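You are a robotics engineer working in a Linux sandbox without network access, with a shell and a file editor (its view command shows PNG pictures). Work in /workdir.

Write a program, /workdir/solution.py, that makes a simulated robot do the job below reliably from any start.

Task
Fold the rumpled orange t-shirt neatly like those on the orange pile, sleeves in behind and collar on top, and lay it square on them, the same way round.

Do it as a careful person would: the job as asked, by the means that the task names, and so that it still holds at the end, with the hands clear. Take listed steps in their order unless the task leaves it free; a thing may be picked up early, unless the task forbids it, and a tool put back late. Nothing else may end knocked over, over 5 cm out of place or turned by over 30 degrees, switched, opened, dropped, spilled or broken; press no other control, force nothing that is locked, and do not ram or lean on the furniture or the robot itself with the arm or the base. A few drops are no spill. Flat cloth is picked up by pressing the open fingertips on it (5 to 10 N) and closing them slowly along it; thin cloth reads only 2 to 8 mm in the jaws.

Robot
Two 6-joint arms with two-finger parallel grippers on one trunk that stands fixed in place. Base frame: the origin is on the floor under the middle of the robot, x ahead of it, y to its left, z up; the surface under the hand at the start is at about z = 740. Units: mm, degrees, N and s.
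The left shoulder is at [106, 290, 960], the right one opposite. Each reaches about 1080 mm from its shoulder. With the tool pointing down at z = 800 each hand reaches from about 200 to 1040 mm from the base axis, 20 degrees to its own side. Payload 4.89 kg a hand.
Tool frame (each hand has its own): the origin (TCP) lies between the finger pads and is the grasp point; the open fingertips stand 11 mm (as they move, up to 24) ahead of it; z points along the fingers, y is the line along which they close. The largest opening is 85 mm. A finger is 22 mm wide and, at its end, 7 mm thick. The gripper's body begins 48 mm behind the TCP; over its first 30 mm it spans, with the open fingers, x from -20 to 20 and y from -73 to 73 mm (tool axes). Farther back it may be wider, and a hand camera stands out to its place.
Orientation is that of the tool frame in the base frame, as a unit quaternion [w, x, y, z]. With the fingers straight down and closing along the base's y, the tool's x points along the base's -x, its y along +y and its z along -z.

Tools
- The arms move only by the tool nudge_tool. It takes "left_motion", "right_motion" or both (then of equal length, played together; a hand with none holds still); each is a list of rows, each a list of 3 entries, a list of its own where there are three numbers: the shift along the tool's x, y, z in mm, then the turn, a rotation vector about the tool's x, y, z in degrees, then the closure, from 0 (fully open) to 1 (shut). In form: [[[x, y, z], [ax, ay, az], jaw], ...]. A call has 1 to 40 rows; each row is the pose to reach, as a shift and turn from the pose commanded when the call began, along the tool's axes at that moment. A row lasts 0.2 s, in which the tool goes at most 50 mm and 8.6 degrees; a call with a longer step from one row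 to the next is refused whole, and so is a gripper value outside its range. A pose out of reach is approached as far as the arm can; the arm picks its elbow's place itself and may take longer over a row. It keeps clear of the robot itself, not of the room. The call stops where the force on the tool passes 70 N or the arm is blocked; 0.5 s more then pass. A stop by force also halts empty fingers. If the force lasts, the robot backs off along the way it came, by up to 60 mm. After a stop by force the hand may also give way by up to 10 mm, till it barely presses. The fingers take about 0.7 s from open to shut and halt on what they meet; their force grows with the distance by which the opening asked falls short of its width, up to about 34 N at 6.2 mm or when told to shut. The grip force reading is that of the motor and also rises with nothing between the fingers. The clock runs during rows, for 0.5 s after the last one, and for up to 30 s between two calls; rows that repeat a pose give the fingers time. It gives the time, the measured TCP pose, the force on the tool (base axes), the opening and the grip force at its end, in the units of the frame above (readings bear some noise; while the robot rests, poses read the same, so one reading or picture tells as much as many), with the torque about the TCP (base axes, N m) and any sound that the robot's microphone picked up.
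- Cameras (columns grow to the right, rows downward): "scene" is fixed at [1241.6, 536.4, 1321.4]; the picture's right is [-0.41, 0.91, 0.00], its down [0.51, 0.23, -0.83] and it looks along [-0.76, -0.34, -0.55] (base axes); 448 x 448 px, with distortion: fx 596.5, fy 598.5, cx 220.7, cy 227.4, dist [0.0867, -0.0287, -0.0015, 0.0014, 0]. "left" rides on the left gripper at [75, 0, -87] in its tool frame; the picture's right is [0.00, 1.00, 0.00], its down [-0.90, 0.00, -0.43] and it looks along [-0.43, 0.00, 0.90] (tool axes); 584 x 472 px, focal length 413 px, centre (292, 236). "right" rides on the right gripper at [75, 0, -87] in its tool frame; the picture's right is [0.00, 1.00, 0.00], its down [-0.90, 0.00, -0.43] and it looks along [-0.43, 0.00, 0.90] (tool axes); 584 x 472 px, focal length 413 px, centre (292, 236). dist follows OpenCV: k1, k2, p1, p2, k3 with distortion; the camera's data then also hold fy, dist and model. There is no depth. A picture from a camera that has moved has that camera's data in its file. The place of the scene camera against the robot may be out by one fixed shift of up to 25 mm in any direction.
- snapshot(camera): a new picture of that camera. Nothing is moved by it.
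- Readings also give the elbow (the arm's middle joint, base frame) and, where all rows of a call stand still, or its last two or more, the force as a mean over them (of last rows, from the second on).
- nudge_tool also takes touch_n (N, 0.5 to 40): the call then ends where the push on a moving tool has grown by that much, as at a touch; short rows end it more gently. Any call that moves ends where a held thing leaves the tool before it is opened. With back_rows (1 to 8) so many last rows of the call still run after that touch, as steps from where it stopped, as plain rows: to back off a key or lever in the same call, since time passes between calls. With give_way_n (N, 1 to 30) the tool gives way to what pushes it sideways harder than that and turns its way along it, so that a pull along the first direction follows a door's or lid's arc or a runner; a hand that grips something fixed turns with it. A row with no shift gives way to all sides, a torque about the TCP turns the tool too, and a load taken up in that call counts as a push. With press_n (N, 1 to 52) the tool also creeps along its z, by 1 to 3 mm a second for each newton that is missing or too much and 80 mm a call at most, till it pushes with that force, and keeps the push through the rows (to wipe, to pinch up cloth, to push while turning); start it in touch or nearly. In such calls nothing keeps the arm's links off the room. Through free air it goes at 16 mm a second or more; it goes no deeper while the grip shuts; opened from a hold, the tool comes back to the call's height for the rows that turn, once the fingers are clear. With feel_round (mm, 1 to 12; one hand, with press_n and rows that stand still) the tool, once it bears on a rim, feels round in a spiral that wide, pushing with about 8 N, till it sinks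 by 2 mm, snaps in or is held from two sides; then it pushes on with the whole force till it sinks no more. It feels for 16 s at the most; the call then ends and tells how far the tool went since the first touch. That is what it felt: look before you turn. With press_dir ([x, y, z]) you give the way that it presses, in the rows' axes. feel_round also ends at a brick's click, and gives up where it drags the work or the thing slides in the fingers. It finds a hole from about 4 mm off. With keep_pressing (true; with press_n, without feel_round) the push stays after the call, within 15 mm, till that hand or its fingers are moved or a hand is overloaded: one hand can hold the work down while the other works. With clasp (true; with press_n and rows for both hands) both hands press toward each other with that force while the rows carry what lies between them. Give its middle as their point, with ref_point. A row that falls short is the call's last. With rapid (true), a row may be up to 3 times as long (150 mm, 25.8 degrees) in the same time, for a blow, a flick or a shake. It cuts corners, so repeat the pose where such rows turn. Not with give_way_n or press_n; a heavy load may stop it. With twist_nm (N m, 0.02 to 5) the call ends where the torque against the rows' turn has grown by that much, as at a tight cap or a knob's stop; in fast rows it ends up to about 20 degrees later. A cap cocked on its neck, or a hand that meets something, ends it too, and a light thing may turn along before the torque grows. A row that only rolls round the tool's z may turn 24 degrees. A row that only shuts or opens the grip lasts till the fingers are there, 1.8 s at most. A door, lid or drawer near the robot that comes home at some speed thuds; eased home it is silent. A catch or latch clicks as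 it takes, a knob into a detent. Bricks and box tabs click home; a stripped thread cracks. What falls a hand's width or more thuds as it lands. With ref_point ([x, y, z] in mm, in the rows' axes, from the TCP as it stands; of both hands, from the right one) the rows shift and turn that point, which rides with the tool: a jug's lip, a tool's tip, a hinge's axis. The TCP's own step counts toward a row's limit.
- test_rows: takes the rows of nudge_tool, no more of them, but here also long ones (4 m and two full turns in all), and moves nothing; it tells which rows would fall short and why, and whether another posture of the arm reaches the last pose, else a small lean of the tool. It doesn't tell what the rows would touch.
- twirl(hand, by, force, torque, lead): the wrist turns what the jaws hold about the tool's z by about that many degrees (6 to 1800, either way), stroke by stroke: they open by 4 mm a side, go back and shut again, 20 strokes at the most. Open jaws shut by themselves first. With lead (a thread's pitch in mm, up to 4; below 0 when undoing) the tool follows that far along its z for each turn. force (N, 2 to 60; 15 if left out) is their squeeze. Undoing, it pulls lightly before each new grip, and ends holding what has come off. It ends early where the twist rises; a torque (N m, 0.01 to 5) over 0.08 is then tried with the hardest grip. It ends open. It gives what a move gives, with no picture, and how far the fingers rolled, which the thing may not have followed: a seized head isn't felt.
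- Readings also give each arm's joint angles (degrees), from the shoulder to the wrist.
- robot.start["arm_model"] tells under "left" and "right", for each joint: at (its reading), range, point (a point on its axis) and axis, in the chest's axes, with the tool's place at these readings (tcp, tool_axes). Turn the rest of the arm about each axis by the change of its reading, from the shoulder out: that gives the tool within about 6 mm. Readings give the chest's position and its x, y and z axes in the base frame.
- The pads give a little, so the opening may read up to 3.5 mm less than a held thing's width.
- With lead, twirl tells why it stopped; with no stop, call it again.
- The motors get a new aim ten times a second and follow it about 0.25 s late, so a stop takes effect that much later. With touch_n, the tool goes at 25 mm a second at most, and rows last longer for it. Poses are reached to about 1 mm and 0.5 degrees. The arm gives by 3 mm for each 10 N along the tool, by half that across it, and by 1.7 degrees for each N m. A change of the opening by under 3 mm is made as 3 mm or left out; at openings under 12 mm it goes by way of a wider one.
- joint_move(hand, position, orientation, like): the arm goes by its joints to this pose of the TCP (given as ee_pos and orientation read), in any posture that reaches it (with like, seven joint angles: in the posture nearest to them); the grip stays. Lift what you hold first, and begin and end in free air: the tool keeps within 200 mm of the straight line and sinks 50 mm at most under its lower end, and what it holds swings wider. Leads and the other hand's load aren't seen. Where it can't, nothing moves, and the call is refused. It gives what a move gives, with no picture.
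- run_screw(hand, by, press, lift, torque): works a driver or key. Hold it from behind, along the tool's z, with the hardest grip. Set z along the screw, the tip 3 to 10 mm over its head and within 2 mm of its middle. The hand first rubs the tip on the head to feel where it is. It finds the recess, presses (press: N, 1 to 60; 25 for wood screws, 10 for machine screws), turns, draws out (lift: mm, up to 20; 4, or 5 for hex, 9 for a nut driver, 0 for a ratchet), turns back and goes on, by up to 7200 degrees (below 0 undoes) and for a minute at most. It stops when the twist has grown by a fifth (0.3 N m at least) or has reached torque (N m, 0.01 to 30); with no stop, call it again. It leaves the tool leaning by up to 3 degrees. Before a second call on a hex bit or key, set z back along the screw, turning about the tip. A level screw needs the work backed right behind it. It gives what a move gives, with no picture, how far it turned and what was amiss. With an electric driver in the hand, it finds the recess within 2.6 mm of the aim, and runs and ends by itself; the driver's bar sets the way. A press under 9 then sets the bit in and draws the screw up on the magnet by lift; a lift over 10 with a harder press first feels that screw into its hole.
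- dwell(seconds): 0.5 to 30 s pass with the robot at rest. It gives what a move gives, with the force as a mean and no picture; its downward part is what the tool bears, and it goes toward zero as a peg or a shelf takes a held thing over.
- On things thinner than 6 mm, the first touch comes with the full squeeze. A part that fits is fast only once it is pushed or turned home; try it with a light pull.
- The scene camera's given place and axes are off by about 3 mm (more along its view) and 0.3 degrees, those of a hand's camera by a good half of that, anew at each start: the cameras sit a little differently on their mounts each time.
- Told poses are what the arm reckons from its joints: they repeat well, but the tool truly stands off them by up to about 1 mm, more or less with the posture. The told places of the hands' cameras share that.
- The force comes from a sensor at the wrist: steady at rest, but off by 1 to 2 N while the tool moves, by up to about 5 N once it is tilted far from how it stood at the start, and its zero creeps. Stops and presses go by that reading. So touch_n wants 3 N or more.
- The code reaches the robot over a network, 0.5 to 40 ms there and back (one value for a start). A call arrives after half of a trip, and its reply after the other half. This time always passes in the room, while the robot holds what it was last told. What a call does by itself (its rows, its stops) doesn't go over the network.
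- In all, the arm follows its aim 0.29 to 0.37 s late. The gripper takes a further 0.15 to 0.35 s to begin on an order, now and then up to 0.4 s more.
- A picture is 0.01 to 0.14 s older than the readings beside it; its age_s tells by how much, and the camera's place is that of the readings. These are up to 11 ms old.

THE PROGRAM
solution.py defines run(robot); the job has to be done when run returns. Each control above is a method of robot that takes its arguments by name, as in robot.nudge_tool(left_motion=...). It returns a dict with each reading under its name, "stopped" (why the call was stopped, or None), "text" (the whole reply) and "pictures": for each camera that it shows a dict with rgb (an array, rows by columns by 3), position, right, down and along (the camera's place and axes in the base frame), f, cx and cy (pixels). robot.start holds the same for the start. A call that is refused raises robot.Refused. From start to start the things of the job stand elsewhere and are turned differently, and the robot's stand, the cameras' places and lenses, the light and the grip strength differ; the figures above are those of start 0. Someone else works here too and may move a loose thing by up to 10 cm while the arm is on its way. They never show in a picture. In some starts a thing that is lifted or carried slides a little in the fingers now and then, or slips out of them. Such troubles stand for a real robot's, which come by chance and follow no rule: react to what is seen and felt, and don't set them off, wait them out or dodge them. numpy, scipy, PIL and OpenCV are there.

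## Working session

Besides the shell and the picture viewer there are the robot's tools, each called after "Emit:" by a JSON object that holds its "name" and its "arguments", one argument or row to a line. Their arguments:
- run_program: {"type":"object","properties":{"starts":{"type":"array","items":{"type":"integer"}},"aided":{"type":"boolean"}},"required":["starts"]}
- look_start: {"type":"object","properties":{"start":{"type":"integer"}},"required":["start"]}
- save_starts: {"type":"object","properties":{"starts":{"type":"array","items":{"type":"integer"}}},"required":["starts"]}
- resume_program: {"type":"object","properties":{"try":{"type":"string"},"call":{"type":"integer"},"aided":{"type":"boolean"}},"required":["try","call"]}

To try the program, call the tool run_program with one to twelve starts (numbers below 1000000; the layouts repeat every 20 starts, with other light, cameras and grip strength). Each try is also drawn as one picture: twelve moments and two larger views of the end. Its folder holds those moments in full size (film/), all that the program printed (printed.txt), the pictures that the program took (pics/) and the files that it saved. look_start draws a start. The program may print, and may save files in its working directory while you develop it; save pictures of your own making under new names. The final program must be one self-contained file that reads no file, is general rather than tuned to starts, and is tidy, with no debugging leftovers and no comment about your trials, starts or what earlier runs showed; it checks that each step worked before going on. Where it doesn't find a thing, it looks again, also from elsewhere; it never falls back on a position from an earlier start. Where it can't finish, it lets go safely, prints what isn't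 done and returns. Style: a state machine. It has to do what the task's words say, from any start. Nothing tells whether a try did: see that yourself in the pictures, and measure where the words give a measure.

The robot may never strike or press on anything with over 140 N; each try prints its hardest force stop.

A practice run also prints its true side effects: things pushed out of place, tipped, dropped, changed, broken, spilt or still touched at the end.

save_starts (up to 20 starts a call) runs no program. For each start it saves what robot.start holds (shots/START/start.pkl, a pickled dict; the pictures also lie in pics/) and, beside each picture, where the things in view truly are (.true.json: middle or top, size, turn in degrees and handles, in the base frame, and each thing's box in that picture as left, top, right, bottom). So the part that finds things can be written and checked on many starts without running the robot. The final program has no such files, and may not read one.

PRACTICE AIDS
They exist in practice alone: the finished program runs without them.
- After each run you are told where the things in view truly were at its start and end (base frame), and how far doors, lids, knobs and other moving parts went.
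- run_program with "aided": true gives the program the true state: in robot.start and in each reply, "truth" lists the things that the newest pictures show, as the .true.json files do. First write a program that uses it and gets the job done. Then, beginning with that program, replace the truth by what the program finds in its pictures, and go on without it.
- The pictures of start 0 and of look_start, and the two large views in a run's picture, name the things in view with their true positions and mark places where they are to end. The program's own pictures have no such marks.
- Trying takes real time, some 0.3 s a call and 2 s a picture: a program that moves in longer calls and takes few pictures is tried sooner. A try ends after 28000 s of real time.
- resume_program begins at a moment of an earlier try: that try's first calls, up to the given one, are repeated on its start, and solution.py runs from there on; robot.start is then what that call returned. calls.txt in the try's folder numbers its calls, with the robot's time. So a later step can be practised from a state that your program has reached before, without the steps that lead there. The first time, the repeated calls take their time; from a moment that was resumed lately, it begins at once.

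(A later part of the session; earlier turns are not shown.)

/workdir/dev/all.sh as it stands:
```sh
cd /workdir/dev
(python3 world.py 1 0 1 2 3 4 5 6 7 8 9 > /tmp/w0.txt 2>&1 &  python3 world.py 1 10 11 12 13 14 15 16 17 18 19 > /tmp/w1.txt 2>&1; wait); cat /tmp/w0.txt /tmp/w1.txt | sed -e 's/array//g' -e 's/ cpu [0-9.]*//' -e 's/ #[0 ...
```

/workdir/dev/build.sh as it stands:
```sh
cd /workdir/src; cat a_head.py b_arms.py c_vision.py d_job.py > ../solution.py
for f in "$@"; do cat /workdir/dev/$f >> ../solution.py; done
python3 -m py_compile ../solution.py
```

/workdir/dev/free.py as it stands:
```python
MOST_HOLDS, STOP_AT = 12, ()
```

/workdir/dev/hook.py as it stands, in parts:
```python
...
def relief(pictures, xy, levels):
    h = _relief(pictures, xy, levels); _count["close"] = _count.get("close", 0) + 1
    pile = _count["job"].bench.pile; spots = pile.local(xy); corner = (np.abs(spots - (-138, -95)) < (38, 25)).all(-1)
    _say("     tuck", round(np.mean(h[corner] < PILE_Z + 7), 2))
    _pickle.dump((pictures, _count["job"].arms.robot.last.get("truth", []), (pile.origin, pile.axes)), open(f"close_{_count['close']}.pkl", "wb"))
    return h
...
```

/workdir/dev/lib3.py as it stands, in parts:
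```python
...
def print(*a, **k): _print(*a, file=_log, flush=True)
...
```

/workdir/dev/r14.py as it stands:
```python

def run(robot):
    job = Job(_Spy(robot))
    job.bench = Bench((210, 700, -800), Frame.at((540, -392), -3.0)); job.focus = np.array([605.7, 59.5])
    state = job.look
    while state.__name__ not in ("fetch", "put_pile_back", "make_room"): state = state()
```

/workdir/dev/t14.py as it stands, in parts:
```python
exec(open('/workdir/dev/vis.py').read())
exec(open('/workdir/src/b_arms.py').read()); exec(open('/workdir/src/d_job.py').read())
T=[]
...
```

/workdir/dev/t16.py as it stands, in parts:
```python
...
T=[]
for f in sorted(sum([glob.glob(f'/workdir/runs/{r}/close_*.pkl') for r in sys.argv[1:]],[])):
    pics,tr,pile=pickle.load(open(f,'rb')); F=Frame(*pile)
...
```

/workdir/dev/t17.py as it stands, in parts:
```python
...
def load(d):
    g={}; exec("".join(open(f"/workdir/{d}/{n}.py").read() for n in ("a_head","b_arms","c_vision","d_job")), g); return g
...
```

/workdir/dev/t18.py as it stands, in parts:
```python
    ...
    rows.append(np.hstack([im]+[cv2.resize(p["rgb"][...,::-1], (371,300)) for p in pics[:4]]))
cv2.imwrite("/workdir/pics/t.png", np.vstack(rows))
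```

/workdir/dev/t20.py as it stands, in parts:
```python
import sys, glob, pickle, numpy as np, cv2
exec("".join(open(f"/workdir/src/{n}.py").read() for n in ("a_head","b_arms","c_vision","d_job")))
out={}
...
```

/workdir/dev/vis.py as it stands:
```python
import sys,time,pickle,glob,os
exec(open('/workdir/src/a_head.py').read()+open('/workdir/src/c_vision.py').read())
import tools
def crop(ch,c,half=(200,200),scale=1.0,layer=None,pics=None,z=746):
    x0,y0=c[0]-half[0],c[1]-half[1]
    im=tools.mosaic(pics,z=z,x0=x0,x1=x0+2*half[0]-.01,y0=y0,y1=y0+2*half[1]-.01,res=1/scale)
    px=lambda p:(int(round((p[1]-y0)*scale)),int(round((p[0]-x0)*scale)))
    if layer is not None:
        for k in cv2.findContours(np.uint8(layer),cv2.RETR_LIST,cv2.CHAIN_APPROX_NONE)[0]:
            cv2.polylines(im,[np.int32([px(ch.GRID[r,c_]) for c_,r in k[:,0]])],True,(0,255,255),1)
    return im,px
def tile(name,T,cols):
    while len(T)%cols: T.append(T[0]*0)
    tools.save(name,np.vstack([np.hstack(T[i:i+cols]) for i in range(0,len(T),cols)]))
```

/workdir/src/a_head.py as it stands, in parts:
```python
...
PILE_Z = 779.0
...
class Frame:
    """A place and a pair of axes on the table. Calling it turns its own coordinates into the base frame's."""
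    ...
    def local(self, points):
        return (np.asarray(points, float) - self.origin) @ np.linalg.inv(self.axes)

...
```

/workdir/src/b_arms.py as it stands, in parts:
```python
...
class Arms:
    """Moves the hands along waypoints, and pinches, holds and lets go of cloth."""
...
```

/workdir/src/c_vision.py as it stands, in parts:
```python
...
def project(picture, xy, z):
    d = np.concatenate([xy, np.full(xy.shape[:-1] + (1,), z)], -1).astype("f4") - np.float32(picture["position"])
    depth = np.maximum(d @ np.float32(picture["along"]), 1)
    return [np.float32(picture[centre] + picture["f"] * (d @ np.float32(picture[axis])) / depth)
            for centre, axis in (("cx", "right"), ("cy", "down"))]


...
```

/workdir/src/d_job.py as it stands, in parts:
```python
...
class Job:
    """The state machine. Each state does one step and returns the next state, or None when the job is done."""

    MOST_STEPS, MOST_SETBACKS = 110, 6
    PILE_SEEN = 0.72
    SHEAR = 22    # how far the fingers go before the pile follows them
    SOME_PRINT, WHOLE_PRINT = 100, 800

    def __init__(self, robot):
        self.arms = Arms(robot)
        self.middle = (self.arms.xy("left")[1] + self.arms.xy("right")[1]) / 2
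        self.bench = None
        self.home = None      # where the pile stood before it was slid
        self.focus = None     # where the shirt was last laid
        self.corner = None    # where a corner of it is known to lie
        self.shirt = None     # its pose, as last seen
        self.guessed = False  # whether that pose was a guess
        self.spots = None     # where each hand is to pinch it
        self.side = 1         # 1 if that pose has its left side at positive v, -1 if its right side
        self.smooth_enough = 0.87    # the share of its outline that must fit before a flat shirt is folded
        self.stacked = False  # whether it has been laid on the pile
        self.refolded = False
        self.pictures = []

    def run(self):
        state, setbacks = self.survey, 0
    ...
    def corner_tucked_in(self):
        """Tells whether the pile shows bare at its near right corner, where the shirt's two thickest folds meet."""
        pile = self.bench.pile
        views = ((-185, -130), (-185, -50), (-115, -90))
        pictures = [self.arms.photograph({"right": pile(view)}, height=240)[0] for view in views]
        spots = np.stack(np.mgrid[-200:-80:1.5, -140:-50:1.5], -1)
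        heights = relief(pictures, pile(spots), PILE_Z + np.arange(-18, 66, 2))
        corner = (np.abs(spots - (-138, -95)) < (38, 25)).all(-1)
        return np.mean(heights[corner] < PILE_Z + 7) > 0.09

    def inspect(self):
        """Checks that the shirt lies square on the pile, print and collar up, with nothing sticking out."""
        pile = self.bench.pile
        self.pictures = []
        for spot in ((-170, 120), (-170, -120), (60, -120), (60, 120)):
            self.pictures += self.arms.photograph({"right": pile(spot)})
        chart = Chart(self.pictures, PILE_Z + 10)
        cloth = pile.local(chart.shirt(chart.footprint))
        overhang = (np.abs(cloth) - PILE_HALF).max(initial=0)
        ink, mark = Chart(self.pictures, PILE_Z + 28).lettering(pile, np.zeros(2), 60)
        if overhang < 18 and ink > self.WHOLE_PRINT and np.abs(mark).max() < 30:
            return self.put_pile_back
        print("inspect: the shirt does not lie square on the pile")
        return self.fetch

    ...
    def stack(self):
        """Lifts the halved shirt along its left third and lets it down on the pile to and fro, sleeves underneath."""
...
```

```bash
cd /workdir/dev; cut -c1-200 ../runs/052_start237/log.txt; cat /tmp/t20.txt; cat > t21.py <<'EOF'
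import pickle, numpy as np
exec(open("/workdir/src/a_head.py").read())
D=pickle.load(open("/tmp/t20.pkl","rb"))
for f,r in D.items():
    t=r["truth"]; H,F,S=(r[k] for k in ("HALVED","FLAT","SPREAD"))
    if H[2]>.8 or F[2]>.7: continue
    def chk(x, spread):
        fr=Frame(x[0],x[1]); hem=fr.local(np.array(t["own_corners"])[:2,:2]); neck=fr.local(t["neck"][:2])
        dh=np.linalg.norm(hem-[10,225],axis=1).min() if spread else np.linalg.norm(np.abs(hem)-[10,225],axis=1).min()
        return f"q{x[2]:.2f} h{fr.heading:5.0f} hem{dh:4.0f} neck{np.linalg.norm(neck-[660,0]):4.0f}"
    print(f"{f[:-10]:22s} area {r['area']/1000:4.0f} open {t['lies_open']:.2f} | H{H[2]:.2f} | F {chk(F,0)} | S {chk(S,1)}")
print([ (round(r['area']/1000)) for r in D.values() if r['FLAT'][2]>.7])
EOF
python3 t21.py
```

```text
     find_pile True [ 539. -392.] -3.0
#8 [128s 908r] look -> judge l:[420, 450, 1100, 0, 0, 0] w85.3 r:[400, -385, 1260, 0, 0, 0] w85.3
     fit halved 0.97
     print 1692.0 [497.   0.]
#8 [128s 908r] judge -> stack l:[420, 450, 1100, 0, 0, 0] w85.3 r:[400, -385, 1260, 0, 0, 0] w85.3
   pile [ 539. -392.] -3.0 []
   frame [434. 534.] -70 [1.   1.02] 1
   truth [480, -1] [[631, 236], [615, -228], [542, -255], [516, 235]] [657, 6] [[323, 236], [322, -243], [570, -287], [631, 236]] 0.5 767.0
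#11 [138s 979r]   work_fingers  l:[677, 267, 745, -70, 0, 0] w5.9 r:[769, 12, 744, -70, 0, 0] w6.5
#12 [140s 994r]   pinch  l:[677, 267, 760, -70, 0, 0] w5.9 r:[769, 12, 760, -70, 0, 0] w6.5
#13 [145s 1053r]   lift 276 l:[377, -313, 1309, -3, 0, -30] w5.9 r:[653, -328, 1309, -3, 0, 30] w6.5
#16 [153s 1151r]   release  l:[380, -251, 864, -3, 0, 0] w40.0 r:[656, -266, 864, -3, 0, 0] w40.5
#16 [153s 1151r] stack -> square_up l:[380, -251, 864, -3, 0, 0] w40.0 r:[656, -266, 864, -3, 0, 0] w40.5
     tuck 0.0
#22 [159s 1159r] square_up -> smooth l:[420, 450, 1100, 0, 0, 0] w83.2 r:[420, -476, 980, 0, 0, 0] w83.2
#35 [179s 1273r] smooth -> inspect l:[420, 450, 1100, 0, 0, 0] w83.2 r:[644, -297, 794, -3, 0, 0] w59.9
     print 1596.0 [ -6. -12.]
#43 [187s 1295r] inspect -> put_pile_back l:[420, 450, 1100, 0, 0, 0] w83.2 r:[605, -275, 1260, 0, 0, 0] w83.7
   pile [ 539. -392.] -3.0 []
   truth [-18, 4] [[134, 65], [116, -7], [26, 65], [35, -30]] [164, -1] [[-176, 124], [-182, -123], [152, -136], [148, 137]] 0.28 819.0
033_start202/look10    area  164 open 0.48 | H0.63 | F q0.57 h  142 hem   9 neck 420 | S q0.63 h  144 hem  23 neck 432
033_start202/look11    area  219 open 0.65 | H0.53 | F q0.48 h  -45 hem  16 neck   1 | S q0.93 h  -44 hem  19 neck  12
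033_start202/look2     area  223 open 0.65 | H0.52 | F q0.49 h  -36 hem  19 neck   2 | S q0.93 h  -35 hem  25 neck  16
033_start202/look8     area   95 open 0.29 | H0.38 | F q0.31 h   -7 hem  31 neck 522 | S q0.42 h   75 hem 196 neck 424
033_start202/look9     area  147 open 0.44 | H0.55 | F q0.38 h    0 hem 187 neck 673 | S q0.57 h -109 hem 390 neck  68
033_start206/look3     area  235 open 0.67 | H0.53 | F q0.40 h  -47 hem 107 neck   3 | S q0.84 h  -44 hem 112 neck  21
033_start208/look2     area  222 open 0.65 | H0.52 | F q0.49 h  -51 hem  20 neck   4 | S q0.91 h  -50 hem  24 neck  12
033_start208/look6     area  184 open 0.54 | H0.68 | F q0.40 h  144 hem   8 neck 657 | S q0.57 h   79 hem 537 neck 592
033_start208/look7     area  231 open 0.67 | H0.53 | F q0.42 h -107 hem  94 neck 344 | S q0.96 h  -41 hem  29 neck  30
033_start211/look2     area  232 open 0.67 | H0.54 | F q0.48 h  -49 hem  19 neck   3 | S q0.93 h  -47 hem  16 neck  15
033_start211/look4     area  193 open 0.56 | H0.70 | F q0.36 h  -40 hem  73 neck 128 | S q0.57 h  -51 hem   6 neck  18
033_start211/look5     area  241 open 0.70 | H0.51 | F q0.68 h   89 hem  25 neck 421 | S q0.55 h   25 hem 515 neck 303
033_start211/look6     area  253 open 0.72 | H0.58 | F q0.43 h   98 hem 537 neck 597 | S q0.57 h  -48 hem 136 neck  13
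033_start211/look7     area  192 open 0.55 | H0.72 | F q0.41 h  122 hem  97 neck 288 | S q0.51 h   54 hem  34 neck  32
033_start211/look8     area  235 open 0.68 | H0.52 | F q0.50 h   43 hem  11 neck   1 | S q0.92 h   41 hem  18 neck  17
033_start211/look9     area  171 open 0.50 | H0.69 | F q0.40 h  -58 hem   6 neck  25 | S q0.67 h  -54 hem  23 neck  11
033_start212/look10    area  194 open 0.57 | H0.73 | F q0.39 h   -4 hem 289 neck 482 | S q0.51 h   88 hem 135 neck 113
033_start212/look11    area  214 open 0.63 | H0.56 | F q0.40 h   36 hem  46 neck   3 | S q0.77 h   34 hem  55 neck  10
033_start212/look12    area  192 open 0.56 | H0.75 | F q0.35 h  -45 hem 105 neck 166 | S q0.55 h  -97 hem  96 neck 122
033_start212/look13    area  229 open 0.67 | H0.52 | F q0.65 h   84 hem  57 neck 421 | S q0.59 h  -36 hem 465 neck 301
033_start212/look14    area  224 open 0.65 | H0.61 | F q0.48 h   87 hem 531 neck 619 | S q0.54 h   86 hem 535 neck 591
033_start212/look15    area  149 open 0.44 | H0.60 | F q0.47 h  124 hem  64 neck 313 | S q0.60 h  124 hem  86 neck 302
033_start212/look2     area  220 open 0.64 | H0.57 | F q0.48 h  -51 hem   8 neck   3 | S q0.97 h  -50 hem  23 neck  12
033_start212/look7     area  147 open 0.44 | H0.50 | F q0.30 h   -4 hem 161 neck 705 | S q0.51 h  -96 hem 103 neck 226
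033_start212/look8     area  217 open 0.63 | H0.62 | F q0.37 h  160 hem 112 neck 666 | S q0.54 h   88 hem 597 neck 697
033_start212/look9     area  205 open 0.60 | H0.60 | F q0.39 h   -5 hem 166 neck 395 | S q0.57 h   35 hem 139 neck  15
033_start216/look2     area  213 open 0.62 | H0.60 | F q0.49 h  -60 hem  10 neck   4 | S q0.98 h  -58 hem  11 neck  21
033_start216/look6     area   45 open 0.27 | H0.39 | F q0.26 h   83 hem 177 neck 539 | S q0.41 h -126 hem 289 neck 376
033_start216/look8     area  219 open 0.63 | H0.54 | F q0.48 h  -46 hem  17 neck   8 | S q0.88 h  -44 hem  28 neck   9
034_start213/look10    area  159 open 0.47 | H0.56 | F q0.36 h -132 hem  10 neck 240 | S q0.52 h   74 hem 573 neck 628
034_start213/look11    area  158 open 0.47 | H0.55 | F q0.35 h   -5 hem 226 neck 606 | S q0.51 h  -97 hem  91 neck 167
034_start213/look12    area  135 open 0.40 | H0.50 | F q0.33 h -140 hem  15 neck 299 | S q0.48 h  -97 hem  89 neck 208
034_start213/look13    area  128 open 0.38 | H0.49 | F q0.32 h  126 hem 256 neck 676 | S q0.50 h  -96 hem  86 neck 210
034_start213/look14    area  184 open 0.54 | H0.60 | F q0.49 h -128 hem 107 neck 190 | S q0.56 h   79 hem 577 neck 658
034_start213/look15    area  156 open 0.46 | H0.62 | F q0.42 h -129 hem 104 neck 228 | S q0.55 h   74 hem 575 neck 624
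034_start213/look3     area  167 open 0.49 | H0.63 | F q0.35 h -147 hem  99 neck 653 | S q0.51 h  -98 hem 496 neck 746
034_start213/look4     area  168 open 0.49 | H0.63 | F q0.40 h  119 hem  86 neck 222 | S q0.53 h  -84 hem 563 neck 620
034_start213/look5     area  178 open 0.52 | H0.65 | F q0.46 h -128 hem  94 neck 177 | S q0.58 h   78 hem 570 neck 653
034_start213/look6     area  163 open 0.48 | H0.68 | F q0.35 h -139 hem  39 neck 343 | S q0.53 h  -96 hem  89 neck 167
034_start213/look7     area  160 open 0.47 | H0.62 | F q0.36 h -134 hem  19 neck 288 | S q0.53 h  -98 hem  88 neck 153
034_start213/look8     area  157 open 0.47 | H0.55 | F q0.35 h -134 hem  16 neck 260 | S q0.50 h  -98 hem  94 neck 172
034_start213/look9     area  157 open 0.46 | H0.55 | F q0.34 h -133 hem   7 neck 255 | S q0.51 h  -96 hem 105 neck 180
034_start217/look2     area  197 open 0.57 | H0.67 | F q0.39 h -108 hem  15 neck  66 | S q0.75 h -106 hem  22 neck  54
034_start218/look2     area  242 open 0.70 | H0.52 | F q0.49 h  -48 hem  14 neck   2 | S q0.98 h  -47 hem  19 neck  14
034_start218/look3     area   12 open 0.46 | H0.00 | F q0.00 h -105 hem 832 neck 973 | S q0.48 h  -90 hem 132 neck 255
034_start218/look4     area   13 open 0.46 | H0.00 | F q0.00 h -105 hem 832 neck 973 | S q0.48 h  -90 hem 141 neck 261
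034_start218/look5     area   13 open 0.46 | H0.00 | F q0.00 h -105 hem 832 neck 973 | S q0.47 h  -90 hem 139 neck 259
034_start218/look6     area   13 open 0.46 | H0.00 | F q0.00 h -105 hem 832 neck 973 | S q0.48 h  -90 hem 132 neck 254
034_start218/look7     area   13 open 0.46 | H0.00 | F q0.01 h  172 hem 978 neck 307 | S q0.47 h  -90 hem 135 neck 256
034_start218/look8     area   13 open 0.46 | H0.00 | F q0.01 h  172 hem 976 neck 303 | S q0.48 h  -90 hem 133 neck 254
034_start218/look9     area   13 open 0.46 | H0.00 | F q0.00 h   75 hem1117 neck 568 | S q0.47 h  -90 hem 133 neck 255
034_start229/look10    area  215 open 0.63 | H0.59 | F q0.48 h  -47 hem  13 neck   3 | S q0.87 h  -46 hem  40 neck  12
034_start229/look12    area  212 open 0.62 | H0.65 | F q0.40 h  -48 hem  24 neck   4 | S q0.68 h  -46 hem  27 neck  22
034_start229/look2     area  185 open 0.54 | H0.59 | F q0.45 h  -63 hem  13 neck   9 | S q0.96 h  -61 hem   9 neck  29
034_start229/look5     area  137 open 0.40 | H0.60 | F q0.30 h  -87 hem 167 neck 673 | S q0.48 h   76 hem 446 neck 329
034_start229/look6     area  185 open 0.54 | H0.60 | F q0.49 h -157 hem  13 neck 447 | S q0.68 h   48 hem 535 neck 379
034_start229/look7     area  154 open 0.45 | H0.58 | F q0.54 h  136 hem   6 neck 454 | S q0.53 h   88 hem 102 neck 382
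034_start229/look8     area  211 open 0.62 | H0.58 | F q0.45 h  -44 hem  51 neck   3 | S q0.87 h  -42 hem  73 neck  15
034_start234/look10    area  155 open 0.46 | H0.46 | F q0.37 h -158 hem 216 neck 365 | S q0.48 h  -62 hem  70 neck 165
034_start234/look11    area  203 open 0.59 | H0.68 | F q0.37 h   -0 hem 227 neck 425 | S q0.70 h  -47 hem  52 neck  31
034_start234/look2     area  231 open 0.67 | H0.53 | F q0.50 h  -44 hem   9 neck   4 | S q0.97 h  -43 hem  11 neck  16
034_start235/look10    area  200 open 0.58 | H0.69 | F q0.36 h  -53 hem  13 neck   3 | S q0.62 h  -52 hem  22 neck  14
034_start235/look11    area  200 open 0.58 | H0.72 | F q0.38 h   55 hem  10 neck   2 | S q0.60 h   54 hem  12 neck  10
034_start235/look12    area  200 open 0.58 | H0.69 | F q0.41 h  -49 hem  40 neck   3 | S q0.76 h  -47 hem  58 neck  23
034_start235/look2     area  229 open 0.67 | H0.52 | F q0.47 h  -53 hem  20 neck   3 | S q0.96 h  -51 hem  15 neck  23
034_start235/look9     area  195 open 0.56 | H0.69 | F q0.38 h   -1 hem 281 neck 436 | S q0.55 h   91 hem 140 neck 156
051_start220/look3     area  223 open 0.65 | H0.52 | F q0.49 h  -52 hem   5 neck   5 | S q0.91 h  -51 hem  13 neck  20
051_start222/look2     area  235 open 0.69 | H0.52 | F q0.48 h  -42 hem  17 neck   4 | S q0.95 h  -40 hem  20 neck  18
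051_start224/look2     area  236 open 0.69 | H0.53 | F q0.49 h  -48 hem  10 neck   8 | S q0.93 h  -47 hem  16 neck  15
051_start226/look2     area  243 open 0.70 | H0.52 | F q0.50 h  -49 hem  15 neck   3 | S q0.94 h  -47 hem  22 neck  14
051_start226/look6     area  252 open 0.72 | H0.57 | F q0.63 h  -88 hem  13 neck  93 | S q0.60 h  -82 hem  31 neck  54
051_start228/look2     area  230 open 0.67 | H0.51 | F q0.50 h  -48 hem   9 neck   2 | S q0.96 h  -47 hem   4 neck  12
051_start231/look2     area  227 open 0.66 | H0.55 | F q0.50 h  -48 hem  12 neck   6 | S q0.96 h  -47 hem  21 neck  10
051_start232/look2     area  203 open 0.59 | H0.66 | F q0.49 h  -55 hem   5 neck   7 | S q0.93 h  -54 hem  16 neck  13
051_start233/look3     area  103 open 0.31 | H0.50 | F q0.30 h   -4 hem  58 neck 660 | S q0.57 h   85 hem 102 neck 145
051_start233/look4     area  132 open 0.39 | H0.59 | F q0.34 h  -68 hem 149 neck  10 | S q0.67 h  -70 hem 137 neck  14
051_start233/look5     area  233 open 0.67 | H0.62 | F q0.39 h  -87 hem  82 neck  52 | S q0.47 h  -74 hem 116 neck 108
051_start233/look6     area  165 open 0.48 | H0.64 | F q0.37 h   -1 hem 191 neck 467 | S q0.50 h   30 hem 127 neck 120
051_start233/look7     area  234 open 0.69 | H0.51 | F q0.49 h   38 hem  14 neck  13 | S q0.90 h   37 hem  32 neck  16
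051_start233/look8     area  225 open 0.65 | H0.51 | F q0.41 h  -46 hem  39 neck  14 | S q0.84 h  -44 hem  44 neck  13
051_start233/look9     area  248 open 0.71 | H0.50 | F q0.54 h  -87 hem   6 neck  62 | S q0.53 h  -76 hem  21 neck 143
051_start236/look2     area  218 open 0.64 | H0.52 | F q0.49 h  -57 hem  13 neck   5 | S q0.95 h  -56 hem  13 neck  15
051_start237/look2     area  189 open 0.55 | H0.64 | F q0.36 h   -6 hem 255 neck 650 | S q0.71 h -106 hem  13 neck  97
051_start237/look7     area  167 open 0.49 | H0.62 | F q0.52 h -130 hem   2 neck 316 | S q0.81 h -128 hem  12 neck 314
051_start237/look8     area  249 open 0.72 | H0.55 | F q0.49 h  -84 hem   9 neck 253 | S q0.93 h -102 hem  18 neck  55
051_start249/look2     area  204 open 0.60 | H0.59 | F q0.48 h  -59 hem  25 neck   5 | S q0.92 h  -57 hem  19 neck  21
051_start255/look10    area  185 open 0.54 | H0.71 | F q0.36 h   -2 hem 180 neck 456 | S q0.54 h  -50 hem 106 neck  14
051_start255/look11    area   87 open 0.26 | H0.38 | F q0.25 h  177 hem  73 neck 539 | S q0.42 h  168 hem 511 neck 233
051_start255/look12    area  184 open 0.53 | H0.70 | F q0.38 h   -1 hem 257 neck 419 | S q0.59 h   52 hem  67 neck  30
051_start255/look14    area  226 open 0.65 | H0.50 | F q0.47 h  -42 hem   6 neck   9 | S q0.91 h  -42 hem   3 neck  21
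051_start255/look16    area  158 open 0.46 | H0.79 | F q0.41 h  -66 hem 270 neck 331 | S q0.48 h -135 hem 351 neck 199
051_start255/look17    area  109 open 0.32 | H0.46 | F q0.39 h    7 hem  52 neck 629 | S q0.41 h   76 hem 106 neck 446
051_start255/look3     area  192 open 0.56 | H0.64 | F q0.49 h  112 hem  58 neck 143 | S q0.58 h  108 hem  53 neck 107
051_start255/look4     area  172 open 0.51 | H0.59 | F q0.42 h -112 hem  57 neck 137 | S q0.67 h -109 hem  52 neck 109
051_start255/look5     area  272 open 0.78 | H0.45 | F q0.53 h   99 hem 562 neck 649 | S q0.68 h  104 hem 526 neck 626
051_start255/look6     area  148 open 0.44 | H0.54 | F q0.42 h  132 hem  27 neck 428 | S q0.64 h  -74 hem 540 neck 526
051_start255/look7     area  168 open 0.49 | H0.69 | F q0.39 h -127 hem  15 neck 300 | S q0.53 h  -55 hem 130 neck  96
051_start255/look8     area  129 open 0.38 | H0.62 | F q0.33 h   -5 hem  88 neck 471 | S q0.64 h  -78 hem  24 neck  89
051_start255/look9     area  198 open 0.58 | H0.69 | F q0.34 h    1 hem 258 neck 439 | S q0.57 h   49 hem  38 neck  23
[276, 300, 302, 274, 292, 303, 310, 295, 301, 312, 291, 301, 273, 304, 292, 309, 303, 301, 264, 278, 296, 302, 288, 298, 308, 301, 302, 305, 307, 297, 307, 273, 312, 303, 296, 296, 255, 273, 293, 298, 306, 309, 318, 296, 304, 308, 289]
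```

```bash
cd /workdir/dev; sed -i 's/MOST_STEPS, MOST_SETBACKS = 110, 6/MOST_STEPS, MOST_SETBACKS = 140, 8/' ../src/d_job.py; cat > r15.py <<'EOF'

_pinch1 = Arms.pinch
def _pinch(self, *a, full=None, **k): return _pinch1(self, *a, full={"left": 3.5, "right": 99}, **k)
Arms.pinch = _pinch
EOF
bash build.sh hook.py free.py r14.py r15.py
```

```text
(no output)
```

Emit:
{"name": "resume_program", "arguments": {
  "try": "051_start237",
  "call": 68,
  "aided": true
}}

```text
start 237: the program ran to its end; ended at 198 s after 49 calls; force stops 0; side effects: none; picture: runs/053_start237/film.png
truly, at the start (base frame, mm): orange t-shirt middle [628.0, -61.0, 781.0], its own corners (two of the hem, then the upper outer ends) [[521.0, 33.0, 742.0], [636.0, -45.0, 741.0], [519.0, -98.0, 743.0], [596.0, 39.0, 741.0]], the middle of its top edge [753.0, -125.0, 749.0], 13% lying open; folded orange t-shirt middle [545.0, -388.0, 769.0], turned -93.0 degrees; folded orange t-shirt middle [562.0, -400.0, 749.0], turned -96.0 degrees
truly, at the end (base frame, mm): orange t-shirt middle [528.0, -390.0, 790.0], its own corners (two of the hem, then the upper outer ends) [[680.0, -339.0, 781.0], [660.0, -422.0, 781.0], [584.0, -344.0, 780.0], [580.0, -428.0, 790.0]], the middle of its top edge [710.0, -391.0, 781.0], 28% lying open
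```

```bash
cd /workdir/dev; tail -n +9 ../runs/053_start237/log.txt | cut -c1-200; python3 fin.py f 052_start237 053_start237 051_start231 051_start222
```

```text
#11 [138s 106r]   work_fingers  l:[677, 267, 745, -70, 0, 0] w7.6 r:[769, 12, 744, -70, 0, 0] w7.3
#14 [144s 192r]   work_fingers  l:[677, 267, 760, -70, 0, 0] w7.3 r:[768, 12, 737, -70, 0, 0] w65.9
#17 [149s 257r]   work_fingers  l:[677, 267, 760, -70, 0, 0] w7.3 r:[762, 15, 744, -70, 0, 0] w6.8
#18 [151s 273r]   pinch  l:[677, 267, 760, -70, 0, 0] w7.3 r:[762, 15, 760, -70, 0, 0] w6.8
#19 [156s 342r]   lift 271 l:[380, -315, 1309, -2, 0, -30] w6.8 r:[650, -329, 1309, -2, 0, 30] w6.8
#22 [164s 453r]   release  l:[383, -253, 864, -2, 0, 0] w40.8 r:[653, -267, 864, -2, 0, 0] w39.7
#22 [164s 453r] stack -> square_up l:[383, -253, 864, -2, 0, 0] w40.8 r:[653, -267, 864, -2, 0, 0] w39.7
     tuck 0.0
#28 [170s 463r] square_up -> smooth l:[420, 450, 1100, 0, 0, 0] w83.2 r:[420, -477, 980, 0, 0, 0] w83.2
#41 [190s 600r] smooth -> inspect l:[420, 450, 1100, 0, 0, 0] w83.2 r:[644, -298, 794, -3, 0, 0] w60.5
     print 1692.0 [ 2. -6.]
#49 [198s 625r] inspect -> put_pile_back l:[420, 450, 1100, 0, 0, 0] w83.2 r:[605, -276, 1260, 0, 0, 0] w85.3
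   pile [ 539. -393.] -2.9 []
   truth [-11, 2] [[138, 61], [122, -23], [42, 51], [42, -33]] [170, 11] [[-174, 120], [-169, -131], [161, -137], [150, 141]] 0.28 816.0
```

View /workdir/pics/f.png

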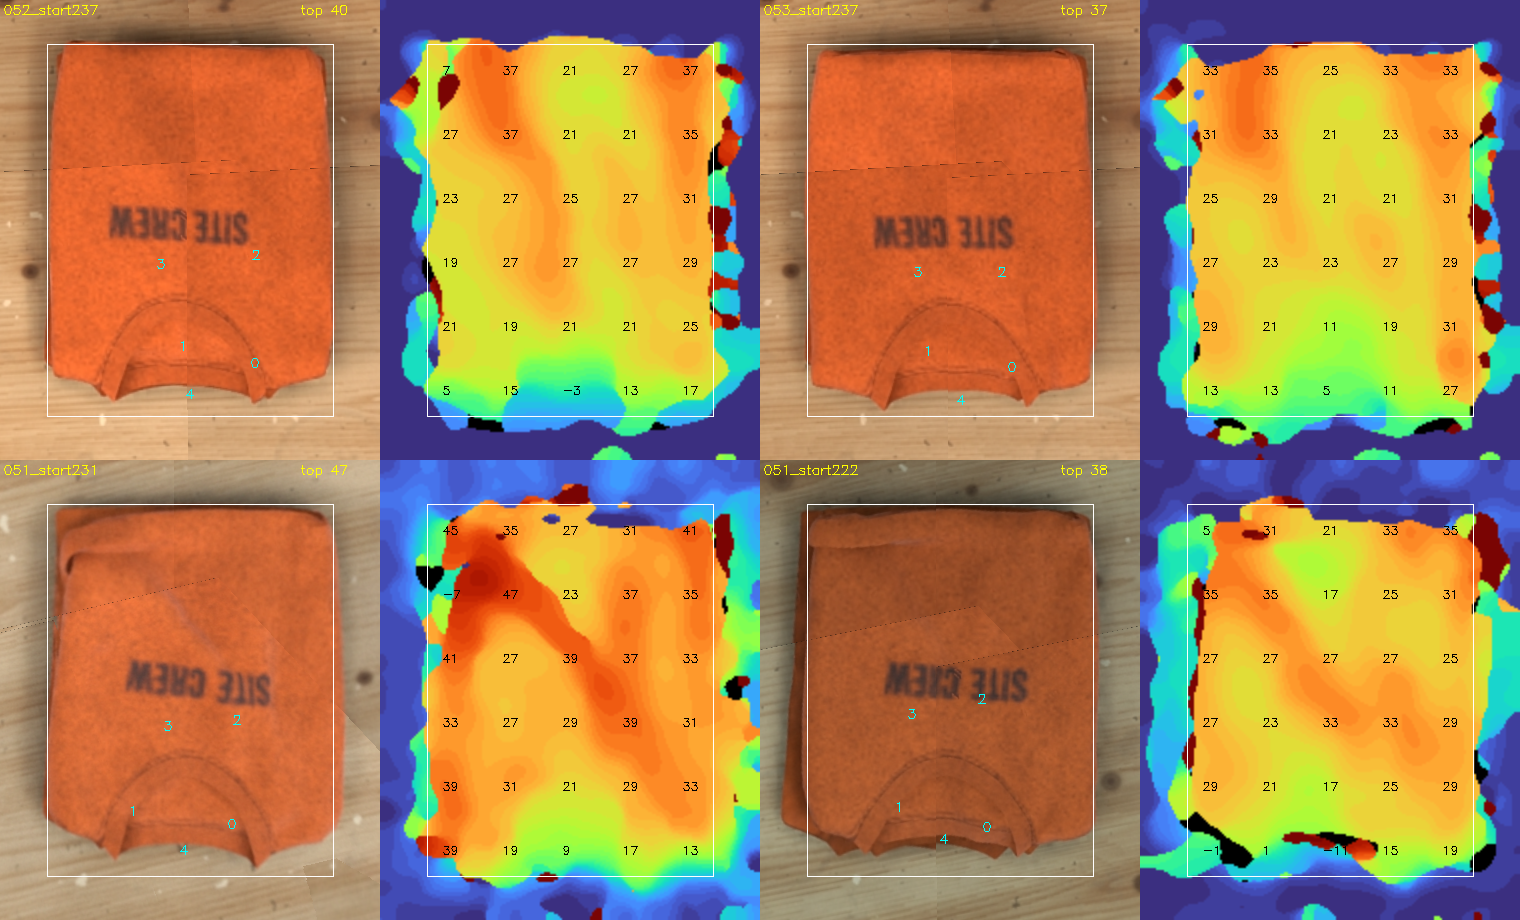

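```bash
cd /workdir/dev; cat > t22.py <<'EOF'
import sys, glob, pickle, numpy as np, cv2
exec("".join(open(f"/workdir/src/{n}.py").read() for n in ("a_head","b_arms","c_vision","d_job")))
T=[]; out={}
for f in sorted(sum([glob.glob(f"/workdir/runs/{r}/close_*.pkl") for r in sys.argv[1:]], [])):
    pics, truth, (o, a) = pickle.load(open(f, "rb")); pile=Frame(o,a)
    spots = np.stack(np.mgrid[-210:-30:1.5, -165:-15:1.5], -1)
    h = relief(pics, pile(spots), PILE_Z + np.arange(-18, 76, 2)) - PILE_Z
    out[f[14:-4]]=h
    im=cv2.applyColorMap(np.uint8(np.clip((h+18)/94,0,1)*255),cv2.COLORMAP_TURBO)
    u,v=project(pics[0],pile(spots),PILE_Z+30); col=cv2.remap(pics[0]["rgb"],u,v,cv2.INTER_LINEAR)[...,::-1]
    t=cv2.resize(np.hstack([col,im]),None,fx=2,fy=2,interpolation=cv2.INTER_NEAREST).copy()
    P=lambda s,tt,k=0:(int((tt+165)/.75)+200*k,int((s+210)/.75))
    cv2.rectangle(t,P(-176,-120,1),P(-100,-70,1),(255,255,255),1); cv2.rectangle(t,P(-186,-143),P(0,-16),(255,255,255),1)
    corner = (np.abs(spots - (-138, -95)) < (38, 25)).all(-1)
    cv2.putText(t,f"{f[14:-4].replace('start','').replace('close_','')} {np.mean(h[corner]<7):.2f} p90 {np.percentile(h[corner],90):.0f}",(3,12),0,.45,(0,255,255))
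    T.append(t)
while len(T)%4: T.append(T[0]*0)
cv2.imwrite("/workdir/pics/t.png",np.vstack([np.hstack(T[i:i+4]) for i in range(0,len(T),4)]))
pickle.dump(out,open("/tmp/t22.pkl","wb"))
EOF
python3 t22.py '04[89]*' '05*'
```

```text
(no output)
```

View /workdir/pics/t.png

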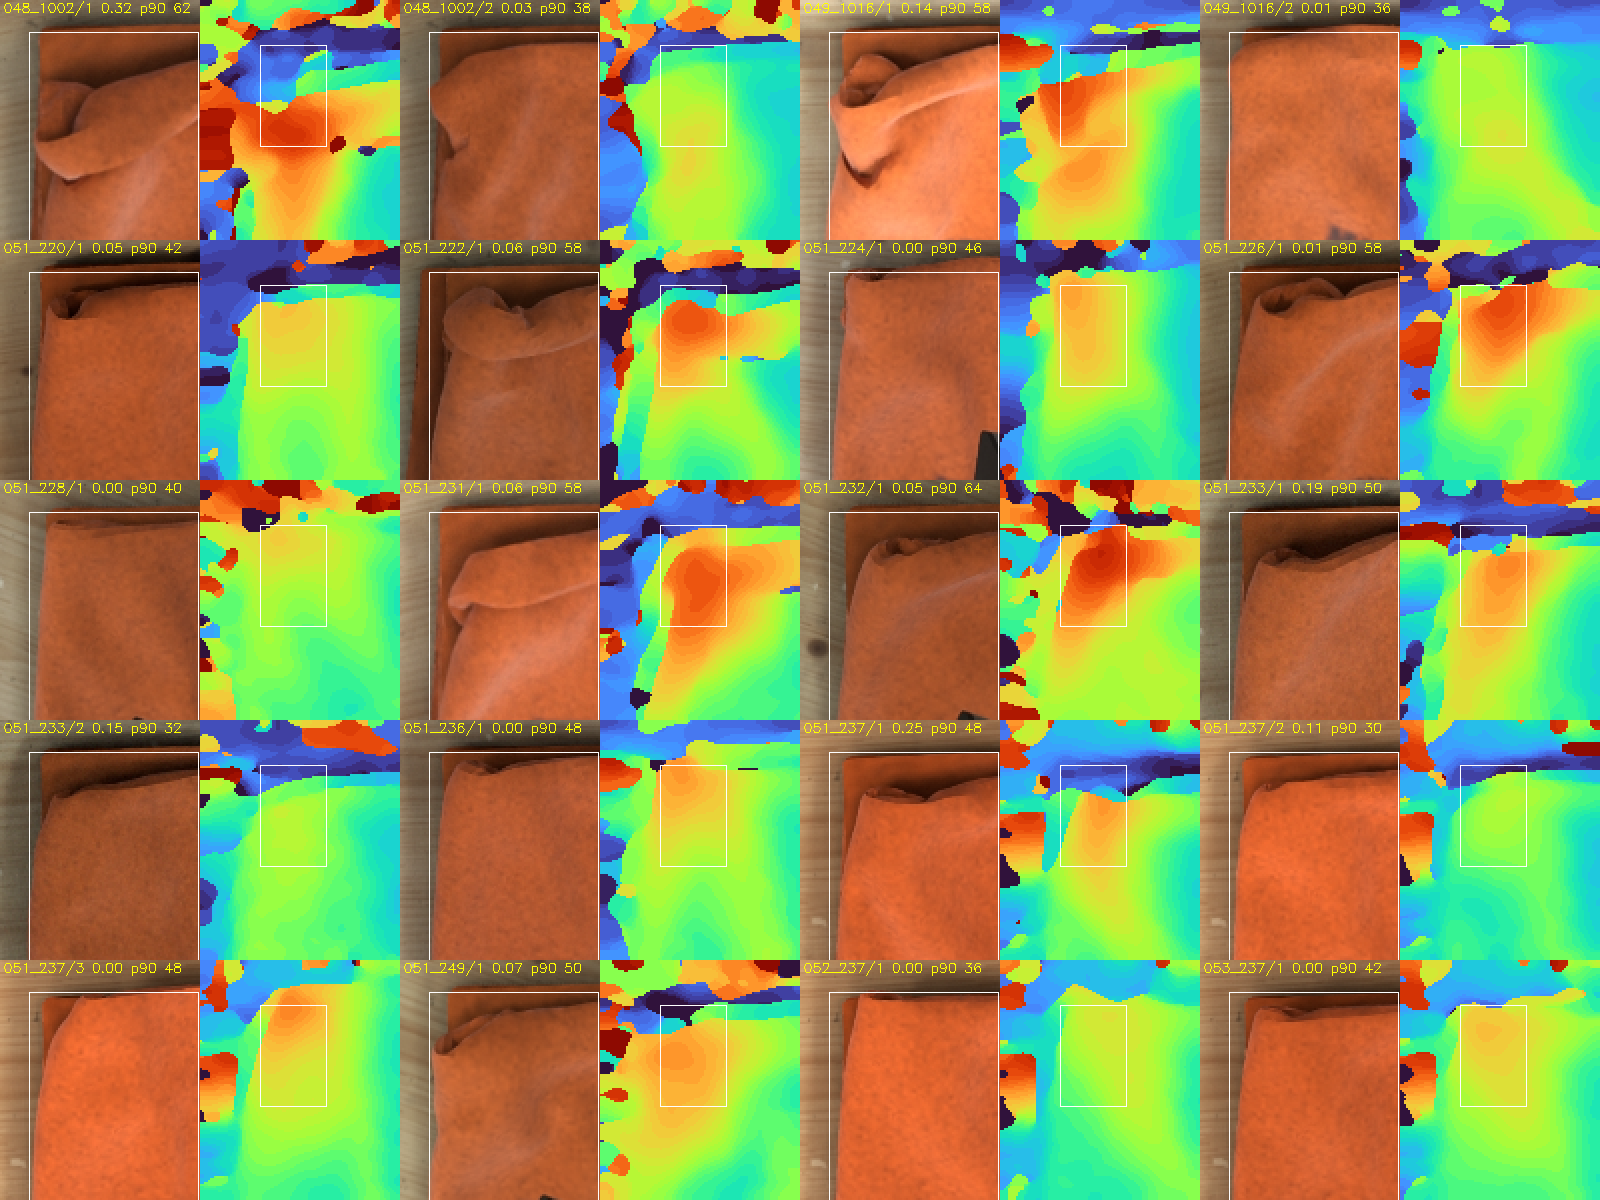

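```bash
cd /workdir; python3 - <<'EOF'
p='/workdir/src/d_job.py'; s=open(p).read()
s=s.replace('''        """Tells whether the pile shows bare at its near right corner, where the shirt's two thickest folds meet."""
''','''        """Tells whether the near right corner, where the thickest folds meet, stands up or leaves the pile bare."""
''')
old=s[s.index("        heights = relief(pictures"):s.index("    def inspect(self)")]
new='''        corner = (np.abs(spots - (-138, -95)) < (38, 25)).all(-1)
        heights = relief(pictures, pile(spots), PILE_Z + np.arange(-18, 76, 2))[corner] - PILE_Z
        return np.mean(heights < 7) > 0.09 or np.percentile(heights, 90) > 53

'''
s=s.replace(old,new)
old=s[s.index("        self.home = None "):s.index("        self.pictures = []\n\n    def run")]
new='''        self.home = None           # where the pile stood before it was slid
        self.focus = None          # where the shirt was last laid
        self.corner = None         # where a corner of it is known to lie
        self.shirt = None          # its pose, as last seen
        self.guessed = False       # whether that pose was a guess
        self.spots = None          # where each hand is to pinch it
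        self.side = 1              # 1 if that pose has its left side at positive v, -1 if its right side
        self.smooth_enough = 0.87  # the share of its outline that must fit before a flat shirt is folded
        self.stacked = False       # whether it has been laid on the pile
        self.refolded = False      # whether it has been taken off again for a tucked corner
'''
s=s.replace(old,new)
open(p,'w').write(s)
EOF
awk 'length>120' src/*.py; cd dev; bash build.sh; python3 -m pyflakes ../solution.py 2>&1 | head; grep -n "#" ../solution.py | grep -v "^[0-9]*:# ---" | cut -c1-170; bash all.sh 2>&1 | grep -E "LOOP|Trace|Error|folded|TROUBLE|not |layout" | tr '\n' ' '; cp ../solution.py ../solution_v1.py
```

```text
python3.13: No module named pyflakes
100:# A hand's state is (x, y, z, yaw, tilt, lean, opening): the place of the fingertips, the turn about the vertical,
101:# the least tilt of the fingers away from the arm's foot, their lean to the side, and the gap between them.
102:# The right arm is reckoned as a mirrored left one.
349:        except Parted:  # what the open fingers rested on counts as held
387:            states[1::2, :2] += 1.5 * toward(states[0, 3])  # a slight rub keeps the fingers from sticking
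401:            if attempt:  # opening the fingers as they press spreads the first ridge flat again
410:            if any(self.width(hand) > 5 for hand in todo):  # cloth may be trapped under the tips, not between them
501:# The shirt's own coordinates: u runs from the hem to the collar, v to the left of the middle line, face up.
509:# A folded shirt, about its middle.
579:            # Each camera has its own colour cast, so ink and wood are told by levels within the picture.
785:# Where the hands pinch the shirt, in its own coordinates.
789:# Where the fingers come down on the folded shirt and where they stroke to, about the pile's middle.
792:# Where one finger holds it while the other irons its corner outward.
905:            if pile in (self.pile, home):  # from there it can be slid into reach later
920:    SHEAR = 22    # how far the fingers go before the pile follows them
927:        self.home = None           # where the pile stood before it was slid
928:        self.focus = None          # where the shirt was last laid
929:        self.corner = None         # where a corner of it is known to lie
930:        self.shirt = None          # its pose, as last seen
931:        self.guessed = False       # whether that pose was a guess
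932:        self.spots = None          # where each hand is to pinch it
933:        self.side = 1              # 1 if that pose has its left side at positive v, -1 if its right side
934:        self.smooth_enough = 0.87  # the share of its outline that must fit before a flat shirt is folded
935:        self.stacked = False       # whether it has been laid on the pile
936:        self.refolded = False      # whether it has been taken off again for a tucked corner
958:    # ------------------------------------------------------------------------------------------ looking
999:        else:  # go by a corner of the hem, unless that has just been done in vain
1014:            # A shirt that lies face down is best lifted by the seam last held, an uneven one by the other.
1065:    # ------------------------------------------------------------------------------------------ folding
1142:        self.take(0, 60, hang, full={"left": 3.5, "right": 5.2})  # a wide pinch takes the hem underneath as well
1175:    # ------------------------------------------------------------------------------------------ moving the pile
1182:        if not self.find_pile(self.bench.pile):  # the shirt lies on it
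1228:    # ------------------------------------------------------------------------------------------ starting over
layout 0 layout 1 layout 2 layout 3 layout 4 layout 5 layout 6 layout 7 layout 8 layout 9 layout 10 layout 11 layout 12 layout 13 layout 14 layout 15 layout 16 layout 17 layout 18 layout 19 
```

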